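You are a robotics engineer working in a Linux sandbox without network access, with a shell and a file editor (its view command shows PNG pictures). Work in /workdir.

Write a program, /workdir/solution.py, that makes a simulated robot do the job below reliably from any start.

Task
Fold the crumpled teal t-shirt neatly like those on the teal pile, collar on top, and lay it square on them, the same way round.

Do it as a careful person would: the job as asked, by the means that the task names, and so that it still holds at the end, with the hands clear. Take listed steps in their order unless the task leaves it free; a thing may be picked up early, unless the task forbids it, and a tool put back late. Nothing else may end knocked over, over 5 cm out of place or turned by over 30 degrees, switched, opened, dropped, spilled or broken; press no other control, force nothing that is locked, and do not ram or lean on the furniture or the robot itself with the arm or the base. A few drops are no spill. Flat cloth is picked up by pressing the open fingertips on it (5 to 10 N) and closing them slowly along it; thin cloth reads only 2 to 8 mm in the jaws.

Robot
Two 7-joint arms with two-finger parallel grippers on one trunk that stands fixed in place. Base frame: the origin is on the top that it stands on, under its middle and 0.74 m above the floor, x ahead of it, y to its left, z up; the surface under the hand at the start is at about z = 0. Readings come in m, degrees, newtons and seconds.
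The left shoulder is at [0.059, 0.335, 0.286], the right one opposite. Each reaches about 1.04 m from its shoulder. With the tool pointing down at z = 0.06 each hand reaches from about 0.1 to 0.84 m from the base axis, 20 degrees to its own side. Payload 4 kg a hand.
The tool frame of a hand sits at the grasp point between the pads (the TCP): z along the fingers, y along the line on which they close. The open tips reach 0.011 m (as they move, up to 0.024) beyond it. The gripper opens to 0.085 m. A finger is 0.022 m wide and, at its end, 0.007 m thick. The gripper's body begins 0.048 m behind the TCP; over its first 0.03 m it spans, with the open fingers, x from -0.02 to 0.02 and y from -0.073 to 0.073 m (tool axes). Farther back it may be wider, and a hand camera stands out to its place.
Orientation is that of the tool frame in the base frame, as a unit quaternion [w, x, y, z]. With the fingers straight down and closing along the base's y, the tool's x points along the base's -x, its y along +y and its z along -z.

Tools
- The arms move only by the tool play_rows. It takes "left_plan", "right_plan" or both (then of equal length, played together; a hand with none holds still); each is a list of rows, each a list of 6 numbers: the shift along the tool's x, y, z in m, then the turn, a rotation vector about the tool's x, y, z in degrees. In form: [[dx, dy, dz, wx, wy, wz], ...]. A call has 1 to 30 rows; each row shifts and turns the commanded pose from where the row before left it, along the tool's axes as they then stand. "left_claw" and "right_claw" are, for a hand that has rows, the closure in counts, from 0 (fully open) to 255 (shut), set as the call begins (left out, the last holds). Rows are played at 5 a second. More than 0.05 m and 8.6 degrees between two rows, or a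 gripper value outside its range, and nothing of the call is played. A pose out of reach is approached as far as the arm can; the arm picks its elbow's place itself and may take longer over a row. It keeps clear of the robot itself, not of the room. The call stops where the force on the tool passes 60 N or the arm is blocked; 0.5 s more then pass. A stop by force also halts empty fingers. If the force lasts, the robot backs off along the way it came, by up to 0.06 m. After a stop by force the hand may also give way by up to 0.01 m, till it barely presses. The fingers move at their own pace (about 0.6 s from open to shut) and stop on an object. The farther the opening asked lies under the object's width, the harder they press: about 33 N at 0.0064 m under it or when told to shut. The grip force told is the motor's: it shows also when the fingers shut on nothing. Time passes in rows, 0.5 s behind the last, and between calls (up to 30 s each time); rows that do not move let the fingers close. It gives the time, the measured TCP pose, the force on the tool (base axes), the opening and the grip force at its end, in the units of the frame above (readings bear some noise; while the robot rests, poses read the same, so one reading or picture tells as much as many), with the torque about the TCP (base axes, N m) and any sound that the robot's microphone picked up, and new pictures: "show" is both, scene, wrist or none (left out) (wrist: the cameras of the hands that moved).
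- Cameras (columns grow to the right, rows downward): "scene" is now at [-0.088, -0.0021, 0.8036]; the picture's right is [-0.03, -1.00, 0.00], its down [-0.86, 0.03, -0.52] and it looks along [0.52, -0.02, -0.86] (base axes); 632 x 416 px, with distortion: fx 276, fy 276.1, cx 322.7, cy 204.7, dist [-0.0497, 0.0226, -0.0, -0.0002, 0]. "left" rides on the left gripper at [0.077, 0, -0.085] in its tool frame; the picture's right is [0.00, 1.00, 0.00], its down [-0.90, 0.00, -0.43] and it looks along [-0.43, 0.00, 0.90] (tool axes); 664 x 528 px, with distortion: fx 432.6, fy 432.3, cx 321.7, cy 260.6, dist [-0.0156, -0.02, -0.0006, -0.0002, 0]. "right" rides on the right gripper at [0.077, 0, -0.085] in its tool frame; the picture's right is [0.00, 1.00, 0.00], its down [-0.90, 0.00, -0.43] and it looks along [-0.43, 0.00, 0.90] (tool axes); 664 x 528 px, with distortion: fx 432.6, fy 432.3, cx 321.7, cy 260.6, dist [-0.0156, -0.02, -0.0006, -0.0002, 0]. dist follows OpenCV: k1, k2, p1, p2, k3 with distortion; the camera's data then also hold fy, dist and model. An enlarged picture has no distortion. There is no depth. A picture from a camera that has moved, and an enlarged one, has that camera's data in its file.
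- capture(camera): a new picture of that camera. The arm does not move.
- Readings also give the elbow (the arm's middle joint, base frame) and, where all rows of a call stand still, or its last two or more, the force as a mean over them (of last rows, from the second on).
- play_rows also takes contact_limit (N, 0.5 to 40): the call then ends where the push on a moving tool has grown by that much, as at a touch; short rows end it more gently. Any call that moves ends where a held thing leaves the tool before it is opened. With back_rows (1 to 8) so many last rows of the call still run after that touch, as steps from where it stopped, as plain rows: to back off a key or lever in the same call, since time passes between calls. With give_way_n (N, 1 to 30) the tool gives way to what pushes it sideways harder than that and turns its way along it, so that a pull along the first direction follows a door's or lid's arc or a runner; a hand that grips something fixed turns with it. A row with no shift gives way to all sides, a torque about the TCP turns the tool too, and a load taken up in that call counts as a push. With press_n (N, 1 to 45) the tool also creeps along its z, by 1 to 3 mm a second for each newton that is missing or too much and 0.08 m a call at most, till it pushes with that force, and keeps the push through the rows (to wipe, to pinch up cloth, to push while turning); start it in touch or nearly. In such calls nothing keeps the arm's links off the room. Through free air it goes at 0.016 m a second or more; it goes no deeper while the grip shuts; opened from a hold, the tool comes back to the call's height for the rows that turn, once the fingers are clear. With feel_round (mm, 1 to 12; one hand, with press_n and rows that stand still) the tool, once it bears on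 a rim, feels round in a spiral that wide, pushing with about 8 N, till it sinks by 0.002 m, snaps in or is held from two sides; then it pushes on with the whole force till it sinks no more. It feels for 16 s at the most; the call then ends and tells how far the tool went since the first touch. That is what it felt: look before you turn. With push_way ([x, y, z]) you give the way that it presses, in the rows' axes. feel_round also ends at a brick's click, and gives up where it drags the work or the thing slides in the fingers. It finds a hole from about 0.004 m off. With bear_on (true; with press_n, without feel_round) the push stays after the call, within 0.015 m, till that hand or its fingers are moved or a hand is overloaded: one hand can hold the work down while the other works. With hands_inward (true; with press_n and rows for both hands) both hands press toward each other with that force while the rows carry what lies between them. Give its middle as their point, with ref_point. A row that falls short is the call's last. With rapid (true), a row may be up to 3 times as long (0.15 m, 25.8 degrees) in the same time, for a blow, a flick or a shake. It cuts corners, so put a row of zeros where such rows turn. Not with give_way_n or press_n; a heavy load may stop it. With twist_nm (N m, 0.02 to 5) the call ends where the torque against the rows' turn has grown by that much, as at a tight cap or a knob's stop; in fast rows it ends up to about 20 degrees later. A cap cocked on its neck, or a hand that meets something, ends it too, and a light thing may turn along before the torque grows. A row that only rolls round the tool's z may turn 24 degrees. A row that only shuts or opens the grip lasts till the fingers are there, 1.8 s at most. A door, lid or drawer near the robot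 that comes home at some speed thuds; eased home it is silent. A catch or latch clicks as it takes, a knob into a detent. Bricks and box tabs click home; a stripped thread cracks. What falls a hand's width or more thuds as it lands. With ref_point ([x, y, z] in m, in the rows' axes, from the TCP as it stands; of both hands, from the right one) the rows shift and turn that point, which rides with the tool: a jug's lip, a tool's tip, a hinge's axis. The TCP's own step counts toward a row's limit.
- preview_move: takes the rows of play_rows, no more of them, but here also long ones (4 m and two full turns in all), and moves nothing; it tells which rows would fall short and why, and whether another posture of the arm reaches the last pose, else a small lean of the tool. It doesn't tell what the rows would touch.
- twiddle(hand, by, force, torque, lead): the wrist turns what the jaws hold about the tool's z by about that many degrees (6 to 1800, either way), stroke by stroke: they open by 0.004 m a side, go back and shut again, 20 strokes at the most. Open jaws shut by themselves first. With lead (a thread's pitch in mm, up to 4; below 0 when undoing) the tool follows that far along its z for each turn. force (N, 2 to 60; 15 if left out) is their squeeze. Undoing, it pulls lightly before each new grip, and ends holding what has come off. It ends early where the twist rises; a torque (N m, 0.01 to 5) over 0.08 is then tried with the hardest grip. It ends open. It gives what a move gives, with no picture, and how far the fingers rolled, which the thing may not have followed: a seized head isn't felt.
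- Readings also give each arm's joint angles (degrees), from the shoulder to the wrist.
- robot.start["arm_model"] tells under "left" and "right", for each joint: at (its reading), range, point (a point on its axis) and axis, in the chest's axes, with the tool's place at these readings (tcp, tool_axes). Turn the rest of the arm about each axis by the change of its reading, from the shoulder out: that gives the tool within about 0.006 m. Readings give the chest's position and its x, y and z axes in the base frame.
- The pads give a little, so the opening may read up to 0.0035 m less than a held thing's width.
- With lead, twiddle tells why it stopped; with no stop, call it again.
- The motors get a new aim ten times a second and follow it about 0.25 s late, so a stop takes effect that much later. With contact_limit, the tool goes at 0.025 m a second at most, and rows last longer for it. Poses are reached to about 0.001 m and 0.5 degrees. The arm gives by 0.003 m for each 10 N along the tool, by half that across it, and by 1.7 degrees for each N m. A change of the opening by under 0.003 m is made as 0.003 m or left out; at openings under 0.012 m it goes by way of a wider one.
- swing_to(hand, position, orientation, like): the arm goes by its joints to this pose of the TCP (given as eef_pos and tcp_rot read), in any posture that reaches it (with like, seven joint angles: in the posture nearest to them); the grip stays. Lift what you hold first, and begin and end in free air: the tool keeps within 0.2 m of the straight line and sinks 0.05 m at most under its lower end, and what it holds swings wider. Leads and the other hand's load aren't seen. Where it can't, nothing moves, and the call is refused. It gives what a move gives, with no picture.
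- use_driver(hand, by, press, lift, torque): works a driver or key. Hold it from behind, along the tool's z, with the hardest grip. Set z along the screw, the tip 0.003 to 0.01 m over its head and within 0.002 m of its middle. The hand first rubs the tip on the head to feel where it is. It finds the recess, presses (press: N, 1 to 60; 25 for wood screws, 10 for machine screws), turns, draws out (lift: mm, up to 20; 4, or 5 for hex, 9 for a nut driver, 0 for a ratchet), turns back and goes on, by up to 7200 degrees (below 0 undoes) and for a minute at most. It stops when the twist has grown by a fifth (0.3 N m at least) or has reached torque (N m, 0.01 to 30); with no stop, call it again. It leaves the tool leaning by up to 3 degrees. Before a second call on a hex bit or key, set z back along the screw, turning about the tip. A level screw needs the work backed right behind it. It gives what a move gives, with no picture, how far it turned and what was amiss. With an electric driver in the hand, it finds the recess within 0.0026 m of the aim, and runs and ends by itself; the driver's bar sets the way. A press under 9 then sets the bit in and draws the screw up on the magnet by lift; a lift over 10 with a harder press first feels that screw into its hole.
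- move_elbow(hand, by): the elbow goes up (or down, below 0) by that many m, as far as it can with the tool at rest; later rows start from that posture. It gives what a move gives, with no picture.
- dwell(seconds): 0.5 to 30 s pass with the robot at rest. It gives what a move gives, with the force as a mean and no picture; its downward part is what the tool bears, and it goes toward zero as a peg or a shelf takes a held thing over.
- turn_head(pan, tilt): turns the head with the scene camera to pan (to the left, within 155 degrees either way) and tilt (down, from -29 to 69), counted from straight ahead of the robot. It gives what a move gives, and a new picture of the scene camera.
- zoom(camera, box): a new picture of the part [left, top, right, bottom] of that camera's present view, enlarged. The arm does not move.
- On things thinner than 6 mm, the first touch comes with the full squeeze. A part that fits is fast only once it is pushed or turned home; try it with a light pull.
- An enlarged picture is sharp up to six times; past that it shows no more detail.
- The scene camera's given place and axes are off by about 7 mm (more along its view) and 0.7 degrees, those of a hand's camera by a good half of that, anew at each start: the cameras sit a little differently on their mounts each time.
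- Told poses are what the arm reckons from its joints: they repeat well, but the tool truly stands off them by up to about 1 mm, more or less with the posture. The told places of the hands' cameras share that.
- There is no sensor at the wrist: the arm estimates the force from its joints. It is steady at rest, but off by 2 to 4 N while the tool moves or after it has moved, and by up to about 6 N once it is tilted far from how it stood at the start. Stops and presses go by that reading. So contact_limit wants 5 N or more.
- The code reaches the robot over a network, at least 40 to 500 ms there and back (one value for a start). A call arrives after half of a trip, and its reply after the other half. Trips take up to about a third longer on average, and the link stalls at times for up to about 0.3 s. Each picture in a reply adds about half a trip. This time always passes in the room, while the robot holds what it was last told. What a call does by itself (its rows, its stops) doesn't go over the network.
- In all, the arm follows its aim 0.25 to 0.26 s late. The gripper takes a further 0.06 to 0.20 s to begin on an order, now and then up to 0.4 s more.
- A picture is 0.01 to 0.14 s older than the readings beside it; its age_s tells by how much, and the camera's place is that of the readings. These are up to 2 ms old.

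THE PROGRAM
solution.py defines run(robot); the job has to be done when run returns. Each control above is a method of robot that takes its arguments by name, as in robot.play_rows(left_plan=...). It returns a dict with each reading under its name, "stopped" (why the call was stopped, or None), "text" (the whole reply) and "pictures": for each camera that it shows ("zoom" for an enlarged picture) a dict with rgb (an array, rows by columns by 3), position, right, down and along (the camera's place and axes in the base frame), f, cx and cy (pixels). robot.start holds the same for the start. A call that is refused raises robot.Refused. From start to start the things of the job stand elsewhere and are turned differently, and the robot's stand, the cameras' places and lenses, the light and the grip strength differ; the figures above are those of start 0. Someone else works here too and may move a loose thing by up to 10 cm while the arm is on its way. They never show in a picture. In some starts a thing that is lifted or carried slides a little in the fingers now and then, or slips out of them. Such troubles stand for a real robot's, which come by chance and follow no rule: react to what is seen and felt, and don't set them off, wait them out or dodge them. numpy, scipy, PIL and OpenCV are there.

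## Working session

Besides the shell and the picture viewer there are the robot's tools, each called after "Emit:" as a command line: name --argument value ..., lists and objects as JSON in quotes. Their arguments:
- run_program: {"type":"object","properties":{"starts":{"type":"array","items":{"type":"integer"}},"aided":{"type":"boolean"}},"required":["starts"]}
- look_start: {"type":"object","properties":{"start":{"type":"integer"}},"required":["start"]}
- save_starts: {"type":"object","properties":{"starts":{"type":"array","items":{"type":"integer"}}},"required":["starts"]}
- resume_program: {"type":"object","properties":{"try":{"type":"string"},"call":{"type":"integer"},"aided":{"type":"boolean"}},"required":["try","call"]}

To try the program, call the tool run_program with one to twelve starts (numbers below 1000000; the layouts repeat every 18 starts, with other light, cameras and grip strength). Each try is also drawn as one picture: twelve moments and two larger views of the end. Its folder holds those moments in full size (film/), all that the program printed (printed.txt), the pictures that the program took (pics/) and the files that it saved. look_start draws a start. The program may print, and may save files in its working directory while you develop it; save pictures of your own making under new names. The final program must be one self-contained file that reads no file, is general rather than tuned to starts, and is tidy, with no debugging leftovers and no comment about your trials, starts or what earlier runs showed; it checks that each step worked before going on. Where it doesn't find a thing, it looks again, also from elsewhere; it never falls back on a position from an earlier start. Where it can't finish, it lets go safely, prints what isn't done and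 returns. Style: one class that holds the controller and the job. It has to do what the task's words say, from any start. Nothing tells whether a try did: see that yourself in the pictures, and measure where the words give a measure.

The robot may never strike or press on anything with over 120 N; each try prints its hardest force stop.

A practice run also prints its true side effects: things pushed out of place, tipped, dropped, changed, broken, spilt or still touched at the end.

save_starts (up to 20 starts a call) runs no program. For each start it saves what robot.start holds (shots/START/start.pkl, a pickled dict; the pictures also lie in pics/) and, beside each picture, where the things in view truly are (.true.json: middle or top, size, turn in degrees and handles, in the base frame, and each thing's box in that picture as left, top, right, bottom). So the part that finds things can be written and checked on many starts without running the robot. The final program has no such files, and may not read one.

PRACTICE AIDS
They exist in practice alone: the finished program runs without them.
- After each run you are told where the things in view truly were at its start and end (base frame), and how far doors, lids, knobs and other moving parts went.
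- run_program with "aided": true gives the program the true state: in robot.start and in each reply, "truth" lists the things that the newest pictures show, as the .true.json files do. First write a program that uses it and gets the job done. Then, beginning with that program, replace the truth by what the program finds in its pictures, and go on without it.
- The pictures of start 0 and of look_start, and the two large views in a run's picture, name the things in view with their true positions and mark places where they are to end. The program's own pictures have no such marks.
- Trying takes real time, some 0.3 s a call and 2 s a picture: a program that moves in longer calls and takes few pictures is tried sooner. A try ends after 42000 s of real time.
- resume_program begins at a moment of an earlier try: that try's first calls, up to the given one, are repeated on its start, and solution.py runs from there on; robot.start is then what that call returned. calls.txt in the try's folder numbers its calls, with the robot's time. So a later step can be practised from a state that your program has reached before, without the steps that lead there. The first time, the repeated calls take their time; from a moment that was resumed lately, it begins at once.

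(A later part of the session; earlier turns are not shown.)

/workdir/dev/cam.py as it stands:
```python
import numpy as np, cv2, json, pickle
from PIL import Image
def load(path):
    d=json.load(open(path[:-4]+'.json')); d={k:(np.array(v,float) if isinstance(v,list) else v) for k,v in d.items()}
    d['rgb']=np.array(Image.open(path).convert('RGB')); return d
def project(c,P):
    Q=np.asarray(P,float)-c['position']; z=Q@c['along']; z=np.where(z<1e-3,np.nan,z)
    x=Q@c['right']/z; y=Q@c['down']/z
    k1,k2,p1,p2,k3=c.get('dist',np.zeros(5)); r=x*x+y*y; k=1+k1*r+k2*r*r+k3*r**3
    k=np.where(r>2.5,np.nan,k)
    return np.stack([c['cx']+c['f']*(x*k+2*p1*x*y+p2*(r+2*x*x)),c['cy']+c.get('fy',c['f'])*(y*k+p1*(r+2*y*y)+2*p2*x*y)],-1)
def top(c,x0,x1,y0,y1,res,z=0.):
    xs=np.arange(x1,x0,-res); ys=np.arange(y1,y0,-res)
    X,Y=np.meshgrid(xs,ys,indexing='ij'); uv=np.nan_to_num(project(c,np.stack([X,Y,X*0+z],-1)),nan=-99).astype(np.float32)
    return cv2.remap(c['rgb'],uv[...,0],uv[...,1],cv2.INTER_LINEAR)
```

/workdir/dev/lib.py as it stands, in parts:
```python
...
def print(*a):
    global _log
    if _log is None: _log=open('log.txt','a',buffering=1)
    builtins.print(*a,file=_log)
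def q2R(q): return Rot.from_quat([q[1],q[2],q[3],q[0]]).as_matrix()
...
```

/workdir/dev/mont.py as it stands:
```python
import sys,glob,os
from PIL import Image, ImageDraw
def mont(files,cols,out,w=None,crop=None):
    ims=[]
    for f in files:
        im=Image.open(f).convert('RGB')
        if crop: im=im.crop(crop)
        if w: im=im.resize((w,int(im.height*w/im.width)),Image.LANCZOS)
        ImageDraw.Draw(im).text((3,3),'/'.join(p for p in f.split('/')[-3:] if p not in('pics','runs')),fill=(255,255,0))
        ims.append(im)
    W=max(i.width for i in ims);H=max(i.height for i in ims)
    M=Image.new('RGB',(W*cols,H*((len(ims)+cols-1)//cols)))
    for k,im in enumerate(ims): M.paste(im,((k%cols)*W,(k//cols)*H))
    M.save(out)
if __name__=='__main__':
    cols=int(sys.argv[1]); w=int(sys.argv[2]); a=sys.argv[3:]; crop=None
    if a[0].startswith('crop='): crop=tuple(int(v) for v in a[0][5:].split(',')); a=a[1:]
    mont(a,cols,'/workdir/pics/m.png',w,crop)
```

View /workdir/pics/m.png

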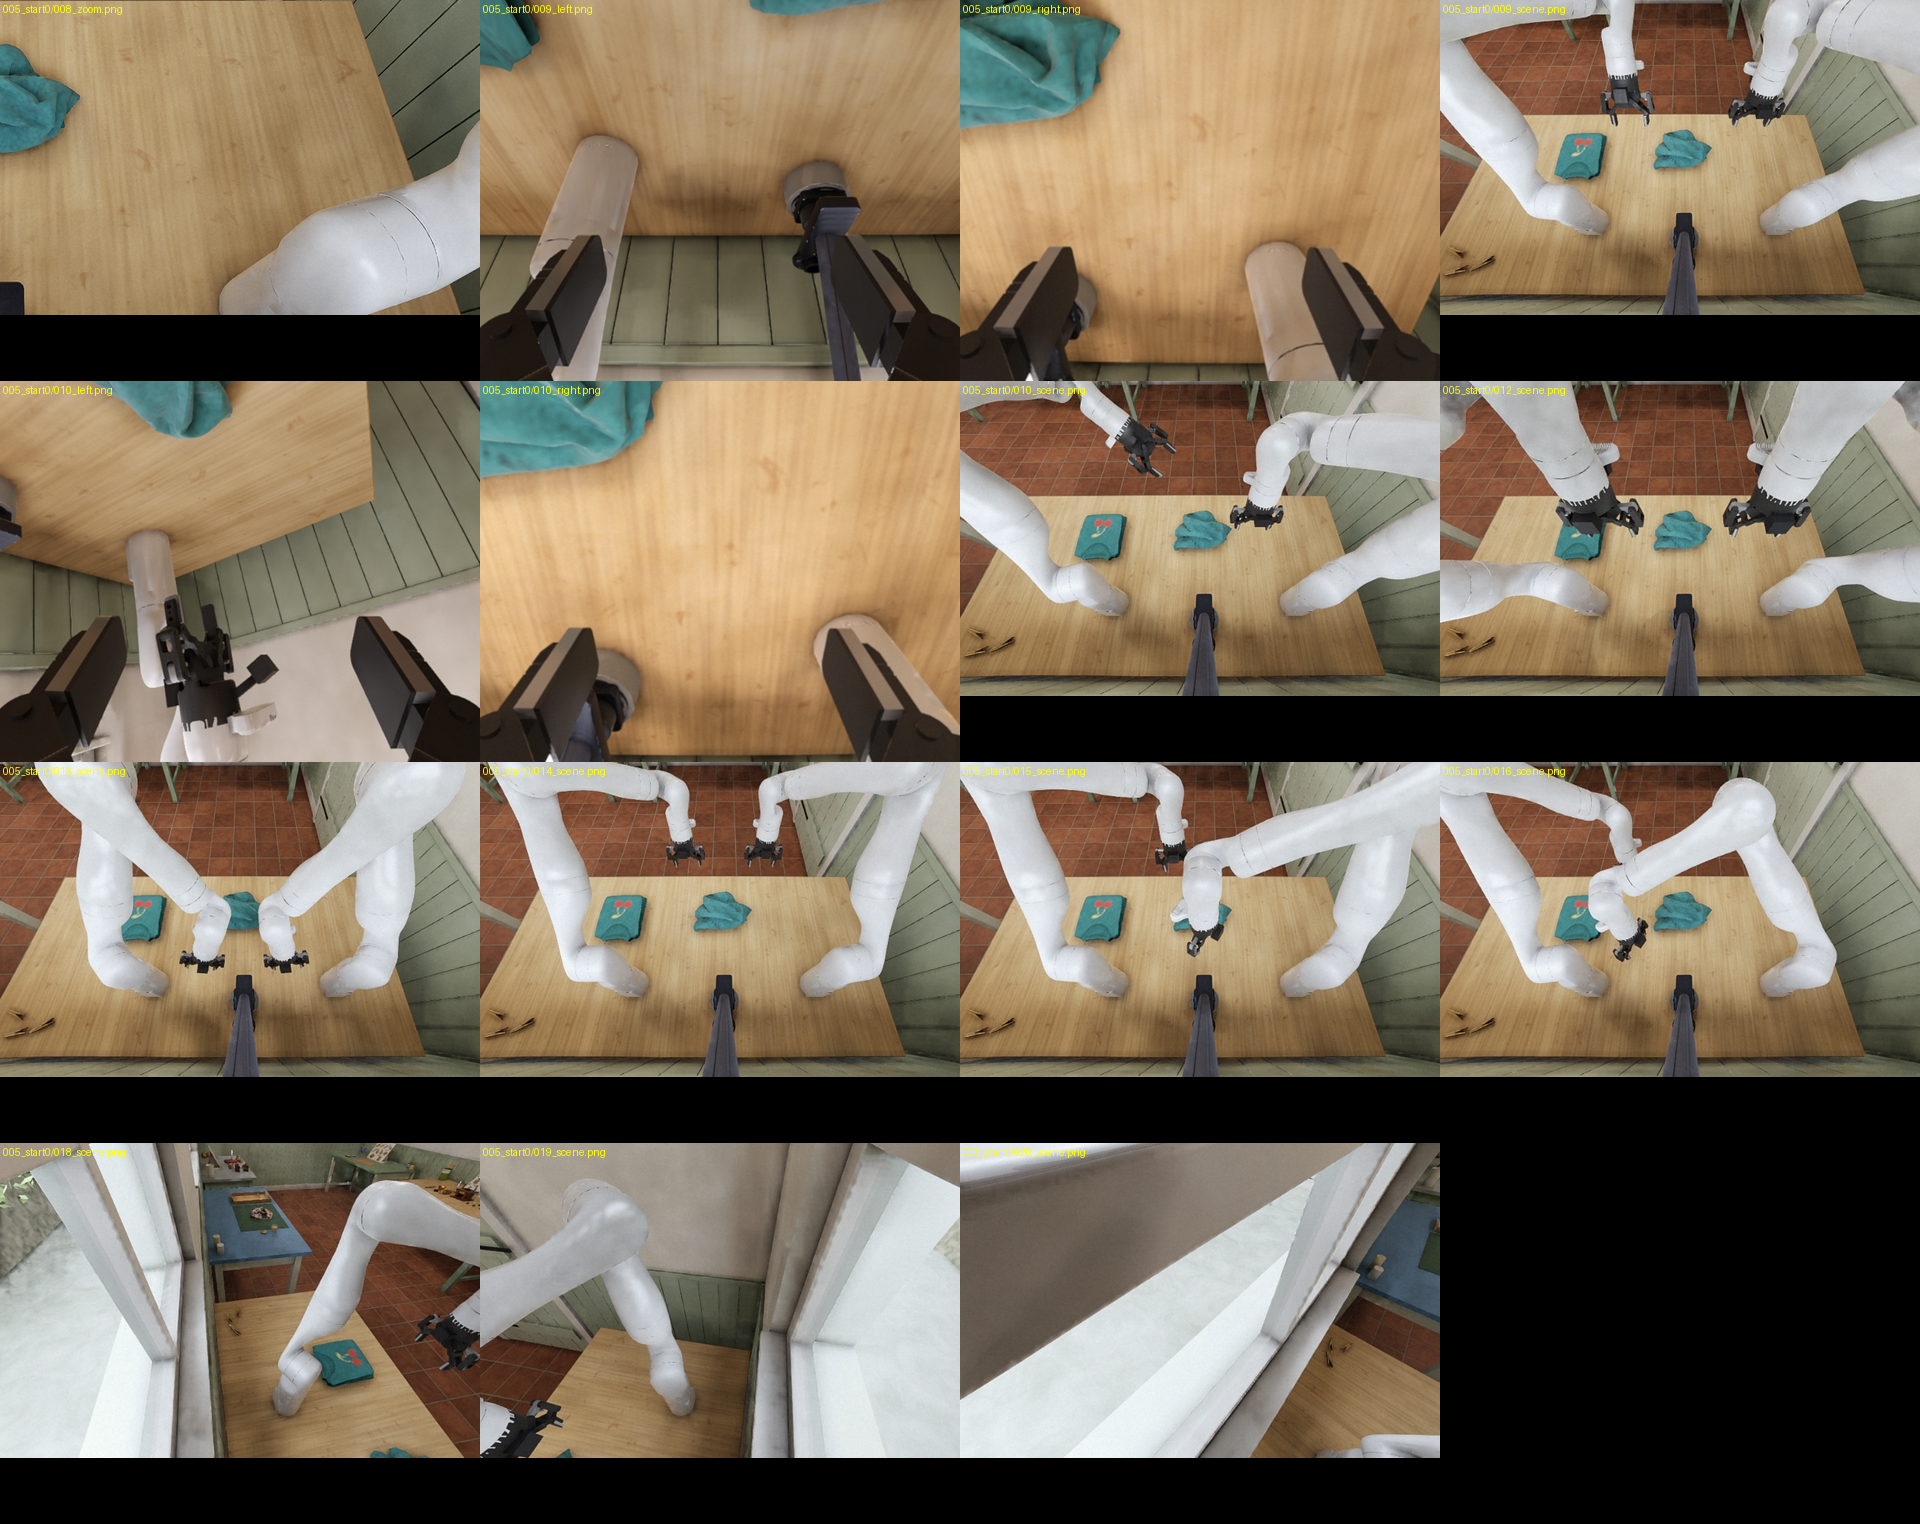

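```bash
cd /workdir/dev; python3 - <<'EOF'
import pickle,numpy as np
from lib import q2R
np.set_printoptions(precision=3,suppress=True,linewidth=200)
def an(h,r):
    s=1 if h=='left' else -1
    S=np.array([0.06,0.33*s,0.2858]);p=np.array(r[h+'_eef_pos']);R=q2R(r[h+'_tcp_rot']);W=p-0.3095*R[:,2];E=np.array(r[h+'_elbow'])
    u=(W-S);d=np.linalg.norm(u);u/=d
    up=np.array([0,0,1.])-u[2]*u;up/=np.linalg.norm(up);side=np.cross(up,u)*s
    e=E-S; sw=np.degrees(np.arctan2(e@side,e@up))
    return f"{h[0]} p={p} d={d:.2f} sw={sw:5.0f} E={E} j={np.array(r[h+'_joint angles']).round().astype(int)}"
for i in range(18):
    r=pickle.load(open(f'../shots/{i}/start.pkl','rb')); print(i,[int(r[h+'_joint angles'][6]) for h in ('left','right')],[an(h,r).split(' E=')[0].split('sw=')[1] for h in ('left','right')],end=' | ')
print()
for s in (0,4,13,15):
    print(s)
    for t,r in pickle.load(open(f'../runs/005_start{s}/rec.pkl','rb')):
        for h in t: print('  ',t[h][3:],an(h,r))
EOF
cd ../runs; python3 ../dev/mont.py 4 480 $(for s in 2 4 13 15; do ls 005_start$s/pics/*scene.png | tail -n 4 | head -3;  ls 005_start$s/pics/*zoom.png | head -1; done)
```

```text
0 [159, 141] ['    7', '   11'] | 1 [140, -147] ['   18', '  -33'] | 2 [-136, 130] ['   -7', '    1'] | 3 [134, 139] ['   10', '   62'] | 4 [139, -136] ['    2', '  -20'] | 5 [139, -135] ['   -2', '  -18'] | 6 [-138, 129] ['  -22', '    1'] | 7 [141, 145] ['   18', '   17'] | 8 [152, 142] ['    8', '   18'] | 9 [145, 132] ['   13', '   47'] | 10 [136, 143] ['   19', '   35'] | 11 [147, 138] ['   39', '   16'] | 12 [150, 137] ['    1', '   16'] | 13 [142, 139] ['   50', '    9'] | 14 [153, 139] ['    9', '   28'] | 15 [140, -148] ['   -3', '   -9'] | 16 [148, 143] ['   14', '   17'] | 17 [135, -135] ['   10', '   -8'] | 
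0
   [-60, 0, 0] l p=[0.42  0.22  0.359] d=0.54 sw=    6 E=[0.129 0.337 0.701] j=[ -1  10 -21  87   3  84  40]
   [60, 0, 0] r p=[ 0.42  -0.221  0.359] d=0.54 sw=    1 E=[ 0.122 -0.316  0.702] j=[17  9  1 87  0 84 44]
   [0, 15, 0] l p=[0.42  0.22  0.361] d=0.48 sw=    1 E=[0.052 0.336 0.707] j=[  2  -1 -18  99   5  68 -22]
   [0, 15, 0] r p=[ 0.419 -0.22   0.36 ] d=0.48 sw=    1 E=[ 0.052 -0.339  0.706] j=[ 22  -2   0 100   6  67 -23]
   [60, 0, 0] l p=[0.359 0.26  0.359] d=0.49 sw=    1 E=[0.056 0.335 0.707] j=[ -1   0 -14  97   0  83 -73]
   [-60, 0, 0] r p=[ 0.361 -0.26   0.361] d=0.49 sw=    1 E=[ 0.058 -0.336  0.707] j=[ 17  -1   4  97   0  83 -73]
   [0, -25, 0] l p=[0.3  0.16 0.3 ] d=0.50 sw=   10 E=[0.185 0.324 0.688] j=[  5  18 -25  94  -5  91 -30]
   [0, 0, 0] r p=[ 0.299 -0.201  0.299] d=0.42 sw=    1 E=[ 0.039 -0.345  0.706] j=[ 25  -3  -3 111   0  72 -27]
   [60, -10, -45] l p=[0.421 0.12  0.349] d=0.50 sw=    7 E=[0.182 0.365 0.687] j=[-13  18 -16  96 -41  80 -50]
   [0, 0, 0] r p=[ 0.249 -0.15   0.249] d=0.38 sw=    0 E=[ 0.049 -0.343  0.706] j=[ 31  -2 -12 120   0  62 -43]
   [60, 0, 0] l p=[0.36  0.26  0.361] d=0.49 sw=    1 E=[0.056 0.335 0.707] j=[ -4   0 -16  97   0  83 -73]
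   [-60, 0, 0] r p=[ 0.361 -0.26   0.36 ] d=0.49 sw=    1 E=[ 0.059 -0.336  0.707] j=[ 15   0   2  97   0  84 -73]
   [0, 0, 0] l p=[0.131 0.149 0.429] d=0.49 sw=  -25 E=[-0.08   0.374  0.68 ] j=[ 15 -20 -30  96 -10 101 -46]
   [0, 0, 0] r p=[ 0.13  -0.15   0.429] d=0.49 sw=  -13 E=[-0.035 -0.414  0.687] j=[ 39 -17 -18  97  -5  99 -57]
   [0, -5, 15] l p=[0.109 0.151 0.08 ] d=0.29 sw=   20 E=[0.209 0.196 0.656] j=[  44   29  -39  136   24   40 -103]
   [0, -5, -15] r p=[ 0.11  -0.152  0.08 ] d=0.29 sw=   13 E=[ 0.174 -0.189  0.666] j=[ 53  26 -26 136  15  37 -91]
   [0, 0, 0] l p=[0.519 0.151 0.15 ] d=0.52 sw=   26 E=[0.325 0.346 0.612] j=[ -2  40 -39  90  27  60 -44]
   [0, 0, 0] r p=[ 0.518 -0.151  0.151] d=0.52 sw=   14 E=[ 0.299 -0.301  0.631] j=[  8  35 -21  90  14  57 -33]
   [0, 0, 0] l p=[0.45  0.099 0.2  ] d=0.51 sw=   23 E=[0.276 0.323 0.647] j=[  4  32 -41  93  22  64 -50]
   [60, 0, 0] r p=[0.161 0.    0.201] d=0.41 sw=   16 E=[ 0.167 -0.259  0.687] j=[ 37  18 -45 112  16  56 -30]
   [0, 0, 0] l p=[0.45  0.201 0.121] d=0.43 sw=   22 E=[0.285 0.369 0.639] j=[ -8  33 -38 108  28  48 -45]
   [60, 0, 0] r p=[0.17  0.17  0.119] d=0.53 sw=   26 E=[ 0.224 -0.093  0.593] j=[ 57  44 -36  88  29  58 -41]
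   [0, 0, 0] l p=[0.45  0.3   0.301] d=0.51 sw=   17 E=[0.163 0.399 0.688] j=[-30  18 -46  93  13  75 -18]
   [0, 0, 0] r p=[ 0.249 -0.1    0.302] d=0.44 sw=    1 E=[ 0.063 -0.335  0.707] j=[ 24   0 -26 107   0  72 -50]
4
   [-60, 0, 0] l p=[0.438 0.118 0.362] d=0.58 sw=   -4 E=[0.156 0.26  0.69 ] j=[39 16 13 78 -4 86 87]
   [60, 0, 0] r p=[ 0.444 -0.375  0.344] d=0.53 sw=  -92 E=[ 0.34  -0.113  0.514] j=[  40   56  123   90  -52  117 -175]
   [0, 15, 0] l p=[0.436 0.13  0.362] d=0.57 sw=   -4 E=[0.151 0.265 0.691] j=[38 15 15 79 -4 86 81]
   [0, 15, 0] r p=[ 0.443 -0.374  0.344] d=0.53 sw=  -92 E=[ 0.339 -0.112  0.513] j=[  40   56  124   90  -52  117 -175]
   [60, 0, 0] l p=[0.433 0.135 0.362] d=0.57 sw=   -4 E=[0.144 0.27  0.694] j=[39 14 16 81 -4 85 75]
   [-60, 0, 0] r p=[ 0.442 -0.374  0.343] d=0.53 sw=  -93 E=[ 0.34  -0.112  0.512] j=[  40   57  124   90  -52  117 -176]
13
   [-60, 0, 0] l p=[0.42  0.22  0.359] d=0.54 sw=   16 E=[0.149 0.373 0.695] j=[146 -14 118  88  13  85  32]
   [60, 0, 0] r p=[ 0.42 -0.22  0.36] d=0.54 sw=   -0 E=[ 0.12  -0.311  0.702] j=[22  8  7 87 -1 84 44]
   [0, 15, 0] l p=[0.419 0.221 0.36 ] d=0.48 sw=  -10 E=[0.035 0.288 0.704] j=[140   6 128 102  -2  67 -12]
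   [0, 15, 0] r p=[ 0.42  -0.22   0.361] d=0.48 sw=    1 E=[ 0.054 -0.339  0.706] j=[ 28  -1   6 100   6  68 -23]
   [60, 0, 0] l p=[0.361 0.26  0.36 ] d=0.49 sw=   -8 E=[0.05  0.293 0.705] j=[128   4 122  99  -3  84 -65]
   [-60, 0, 0] r p=[ 0.361 -0.26   0.36 ] d=0.49 sw=    1 E=[ 0.057 -0.337  0.707] j=[ 22  -1   9  98   0  83 -73]
15
   [-60, 0, 0] l p=[0.437 0.109 0.363] d=0.58 sw=   -7 E=[0.153 0.243 0.687] j=[46 17 22 76 -6 88 89]
   [60, 0, 0] r p=[ 0.413 -0.341  0.353] d=0.52 sw=  -93 E=[ 0.304 -0.08   0.521] j=[  48   55  128   94  -48  117 -175]
   [0, 15, 0] l p=[0.435 0.122 0.362] d=0.57 sw=   -7 E=[0.145 0.251 0.69 ] j=[46 16 24 79 -7 86 82]
   [0, 15, 0] r p=[ 0.412 -0.342  0.353] d=0.52 sw=  -92 E=[ 0.304 -0.081  0.522] j=[  48   55  127   94  -48  117 -175]
   [60, 0, 0] l p=[0.433 0.127 0.361] d=0.57 sw=   -7 E=[0.139 0.255 0.692] j=[46 15 25 80 -6 85 76]
   [-60, 0, 0] r p=[ 0.412 -0.341  0.352] d=0.51 sw=  -93 E=[ 0.305 -0.08   0.521] j=[  48   55  128   94  -48  117 -176]
```

View /workdir/pics/m.png

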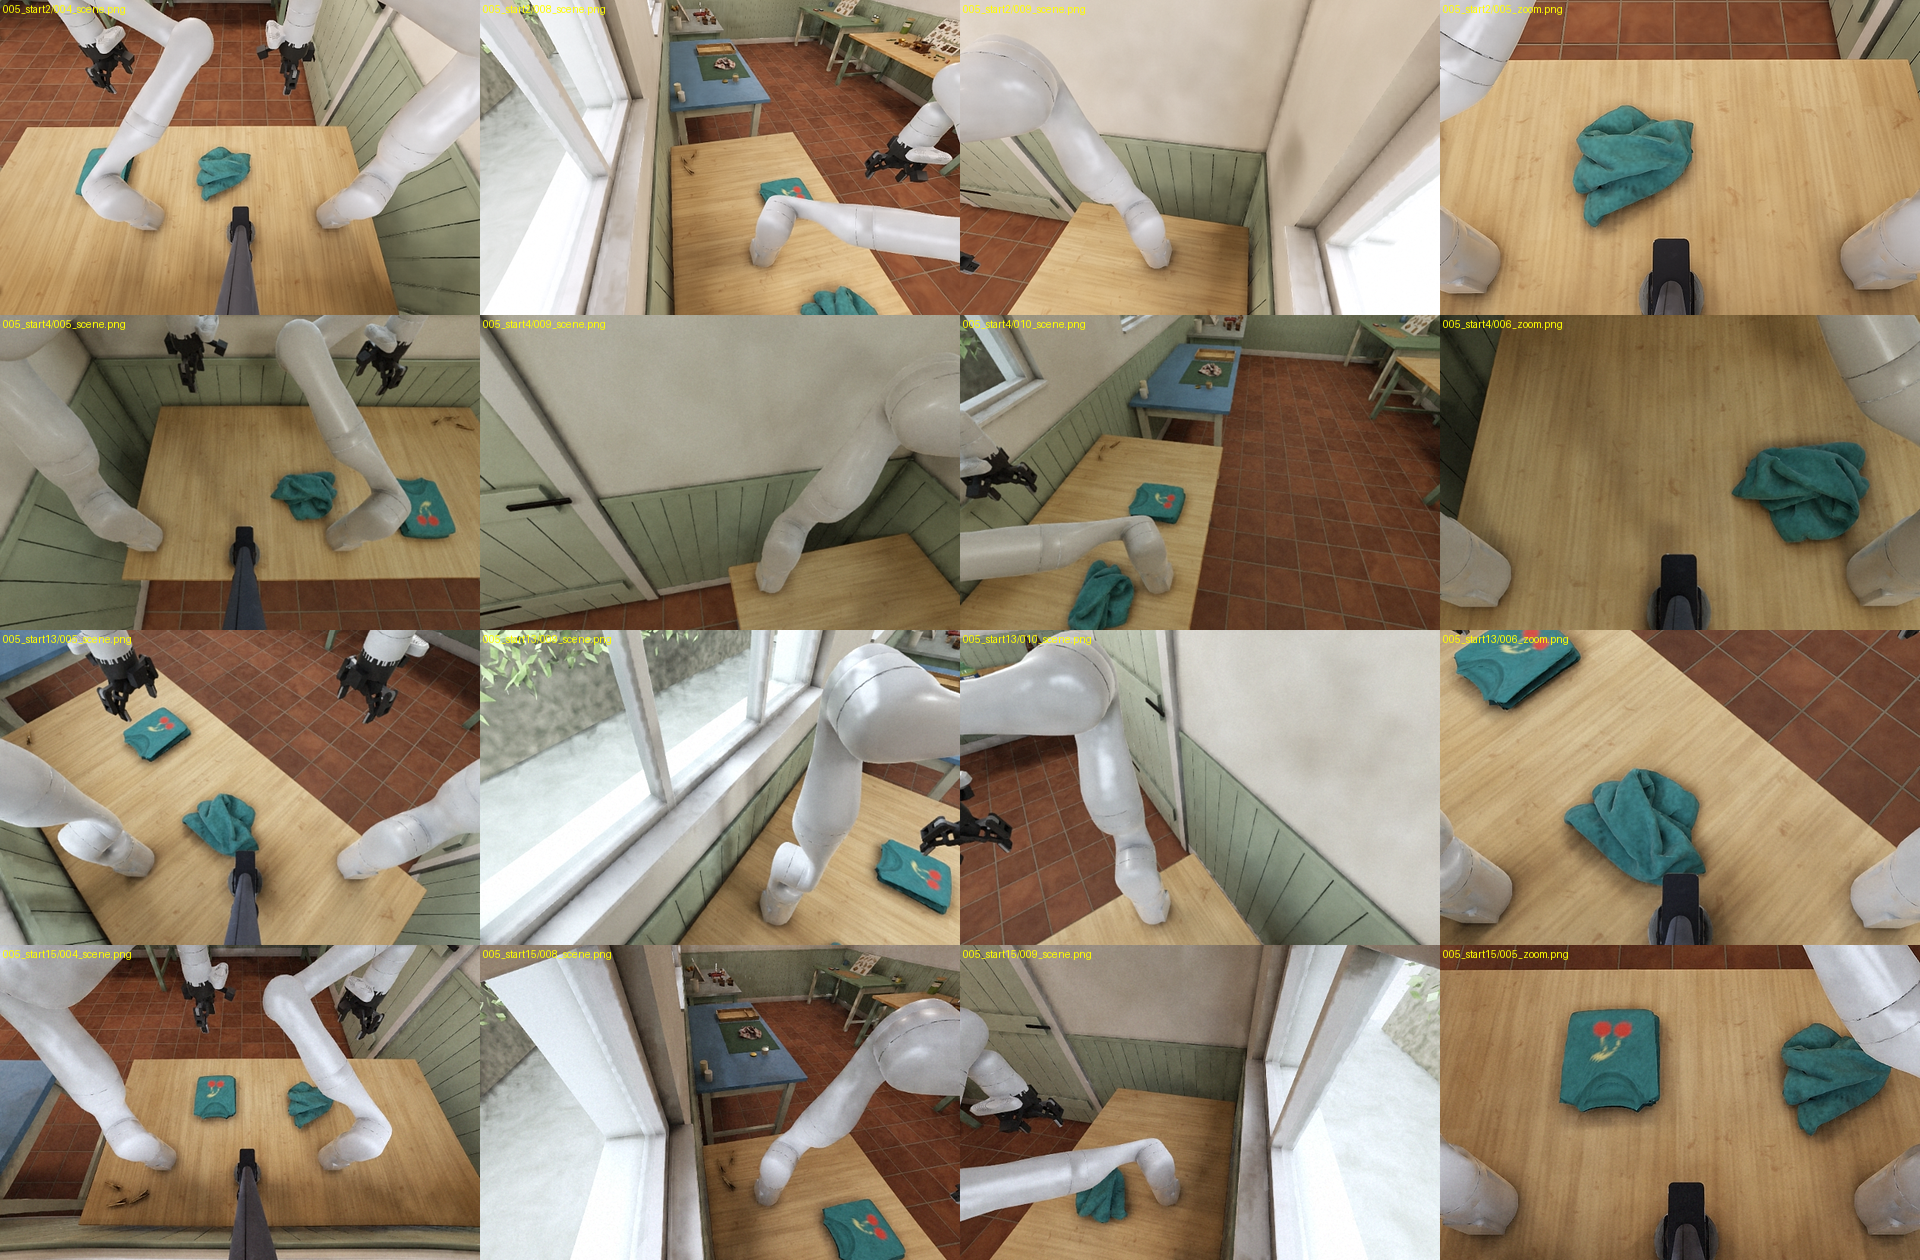

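```bash
cd /workdir/dev; python3 - <<'EOF'
from cam import *
import glob
rows=[]
for i in range(18):
    s=pickle.load(open(f'../shots/{i}/start.pkl','rb')); c=s['pictures']['scene']
    im=cv2.GaussianBlur(top(c,-0.4,0.9,-1.0,1.0,0.005),(0,0),0.8).astype(float)+2
    a=np.log(im[...,0]/im[...,1]); b=np.log(im[...,1]/im[...,2])
    def at(x,y,r=3):
        k,l=int((0.9-x)/0.005),int((1-y)/0.005); return '%5.2f %5.2f %3d'%(np.median(a[k-r:k+r,l-r:l+r]),np.median(b[k-r:k+r,l-r:l+r]),np.median(im[k-r:k+r,l-r:l+r,1]))
    t=json.load(open(f'../shots/{i}/pics/000_scene.true.json'))['things'][0]['centre']
    print(i,'wood',at(0.0,-0.15),'|',at(0.43,0.18 if i not in (13,15) else -0.05),'teal',at(*t[:2]),'beyond',at(0.75,-0.0),'arm',at(0.07,0.35),'|',at(0.1,-0.42))
EOF
```

```text
0 wood  0.20  0.38 124 |  0.10  0.24 183 teal -0.60 -0.03 139 beyond  0.52  0.37  65 arm  0.06  0.06 143 | -0.01 -0.02 195
1 wood  0.23  0.41 170 |  0.18  0.30 198 teal -0.45  0.11 140 beyond  0.46  0.40 105 arm  0.19  0.27 124 |  0.15  0.17 148
2 wood  0.19  0.37 166 |  0.13  0.25 201 teal -0.57  0.02 143 beyond  0.34  0.25  82 arm  0.10  0.12 154 |  0.02 -0.00 209
3 wood  0.17  0.32 163 |  0.10  0.21 205 teal -0.64 -0.03 137 beyond  0.43  0.28  79 arm  0.05  0.05 167 |  0.00 -0.01 192
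4 wood  0.16  0.39 142 |  0.19  0.45 109 teal -0.66  0.08  80 beyond  0.00  0.33 115 arm  0.06  0.13 140 |  0.07  0.17 124
5 wood  0.20  0.42 143 | -0.57  0.08 128 teal -0.55  0.08 123 beyond  0.44  0.41  92 arm  0.13  0.24 124 |  0.07  0.11 148
6 wood  0.21  0.47 135 |  0.12  0.32 185 teal -0.58  0.09 118 beyond  0.30  0.34  28 arm  0.11  0.23 129 |  0.07  0.13 151
7 wood  0.18  0.37 168 |  0.13  0.27 195 teal -0.57  0.05 137 beyond  0.48  0.39  83 arm  0.10  0.15 151 |  0.05  0.06 189
8 wood  0.19  0.37 145 |  0.13  0.28 180 teal -0.59  0.00 127 beyond  0.51  0.39  74 arm  0.07  0.07 143 |  0.02  0.00 187
9 wood  0.16  0.36 177 |  0.08  0.24 216 teal -0.62 -0.04 157 beyond  0.45  0.36  98 arm  0.02  0.03 163 |  0.01  0.01 182
10 wood  0.13  0.33 206 |  0.09  0.23 223 teal -0.56  0.05 157 beyond  0.45  0.35 104 arm  0.10  0.20 157 |  0.05  0.08 196
11 wood  0.24  0.48 121 |  0.15  0.32 167 teal -0.58  0.08 112 beyond  0.50  0.41  73 arm  0.12  0.21 117 |  0.08  0.11 156
12 wood  0.24  0.41 140 |  0.13  0.26 196 teal -0.54  0.05 129 beyond  0.48  0.35  84 arm  0.11  0.12 159 |  0.09  0.07 164
13 wood  0.16  0.33 159 |  0.12  0.25 193 teal -0.71 -0.03 119 beyond  0.43  0.26  70 arm  0.06  0.09 125 | -0.01 -0.01 197
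14 wood  0.23  0.39 128 |  0.17  0.32 156 teal -0.57  0.03 106 beyond  0.45  0.35  67 arm  0.11  0.12 119 |  0.08  0.06 147
15 wood  0.27  0.41 123 |  0.17  0.32 170 teal -0.63 -0.01 103 beyond  0.56  0.41  66 arm  0.00  0.00   2 |  0.04  0.01 169
16 wood  0.12  0.28 121 |  0.06  0.18 147 teal -0.64 -0.03 107 beyond  0.44  0.27  62 arm  0.04  0.08 109 | -0.01 -0.01 141
17 wood  0.14  0.29 178 |  0.20  0.39 137 teal -0.60  0.03  99 beyond  0.01  0.23 134 arm  0.07  0.07 168 |  0.03  0.02 188
```

```bash
cd /workdir/dev; cat > t_cal.py <<'EOF'
from cam import *
import glob,sys
def hp(c):
    im=top(c,-0.05,0.65,-0.6,0.6,0.0015).astype(np.float32)+2
    g=np.log(im[...,1]+im[...,2]); wood=(np.log(im[...,1]/im[...,2])>0.15)&(im[...,0]>im[...,1]*1.05)&(im[...,1]>70)
    wood=cv2.erode(wood.astype(np.uint8),np.ones((13,13)))
    h=cv2.GaussianBlur(g,(0,0),1.2)-cv2.GaussianBlur(g,(0,0),5)
    return h*wood,wood
for s in (0,13,4):
    fs=sorted(glob.glob(f'../runs/005_start{s}/pics/*.png'))
    z=load([f for f in fs if 'zoom' in f][0]); hz,mz=hp(z)
    for f in [f for f in fs if 'left' in f or 'right' in f][:6]:
        hw,mw=hp(load(f)); out=[]
        for r in range(30,hz.shape[0]-90,40):
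            for q in range(30,hz.shape[1]-90,40):
                if mw[r:r+60,q:q+60].mean()<0.9 or mz[r:r+60,q:q+60].mean()<0.8: continue
                m=cv2.matchTemplate(hz[r-28:r+88,q-28:q+88],hw[r:r+60,q:q+60],cv2.TM_CCOEFF_NORMED)
                _,v,_,(j,i)=cv2.minMaxLoc(m); out.append((v,(i-28)*1.5,(j-28)*1.5))
        o=np.array(out)
        if len(o): print(s,f[-13:],len(o),'ncc',np.percentile(o[:,0],[10,50,90]).round(2),'dx',np.percentile(o[:,1],[10,25,50,75,90]),'dy',np.percentile(o[:,2],[10,50,90]))
EOF
python3 t_cal.py
```

```text
0 /000_left.png 12 ncc [0.74 0.93 0.96] dx [ 7.65  9.    9.   10.5  10.5 ] dy [4.5  6.   8.85]
0 000_right.png 14 ncc [0.21 0.87 0.95] dx [10.95 12.   12.   12.   14.55] dy [-7.5  -6.   -0.45]
0 /002_left.png 23 ncc [0.58 0.91 0.95] dx [3.3 4.5 6.  9.  9. ] dy [-7.5 -6.  -3.3]
0 002_right.png 34 ncc [0.6  0.9  0.93] dx [10.5  10.5  12.   13.5  14.55] dy [-6.  -4.5 -3. ]
0 /003_left.png 26 ncc [0.62 0.9  0.95] dx [ 4.5   9.   11.25 13.5  15.  ] dy [-9.75 -6.   -3.75]
0 003_right.png 34 ncc [0.66 0.89 0.93] dx [ 9.45 10.5  12.   15.   15.  ] dy [-7.5  -6.   -3.45]
13 /000_left.png 12 ncc [0.82 0.9  0.93] dx [3.    4.125 6.    6.    7.35 ] dy [7.5 9.  9. ]
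13 000_right.png 6 ncc [0.89 0.93 0.94] dx [1.5  1.5  2.25 3.   3.  ] dy [ 9.75 10.5  11.25]
13 /002_left.png 21 ncc [0.8  0.9  0.95] dx [-10.5 -10.5  -9.   -7.5  -7.5] dy [6.  7.5 9. ]
13 002_right.png 13 ncc [0.61 0.86 0.93] dx [-1.5 -1.5 -1.5  0.   1.5] dy [-4.5 -1.5  0. ]
13 /003_left.png 26 ncc [0.84 0.9  0.94] dx [-9.  -9.  -7.5 -6.  -6. ] dy [-2.25  0.    0.  ]
13 003_right.png 15 ncc [0.69 0.89 0.94] dx [-6.   -6.   -3.   -2.25  1.8 ] dy [-2.4  0.   3.9]
4 /000_left.png 32 ncc [0.77 0.87 0.91] dx [-2.85 -1.5   0.    0.    1.5 ] dy [-10.5   -7.5   -4.65]
4 000_right.png 2 ncc [0.48 0.59 0.7 ] dx [-1.5 -1.5 -1.5 -1.5 -1.5] dy [-7.35 -6.75 -6.15]
4 /002_left.png 34 ncc [0.77 0.88 0.91] dx [-3.  -1.5  0.   1.5  3. ] dy [-3. -3.  0.]
4 002_right.png 4 ncc [0.55 0.69 0.8 ] dx [-5.55  -4.875 -3.75  -2.625 -1.95 ] dy [-8.55 -7.5  -7.5 ]
4 /003_left.png 33 ncc [0.78 0.89 0.92] dx [-3.  -1.5 -1.5  0.   1.5] dy [-3.  -1.5  0. ]
4 003_right.png 4 ncc [0.54 0.69 0.79] dx [-4.5   -4.5   -3.75  -2.625 -1.95 ] dy [-9.   -8.25 -7.5 ]
```

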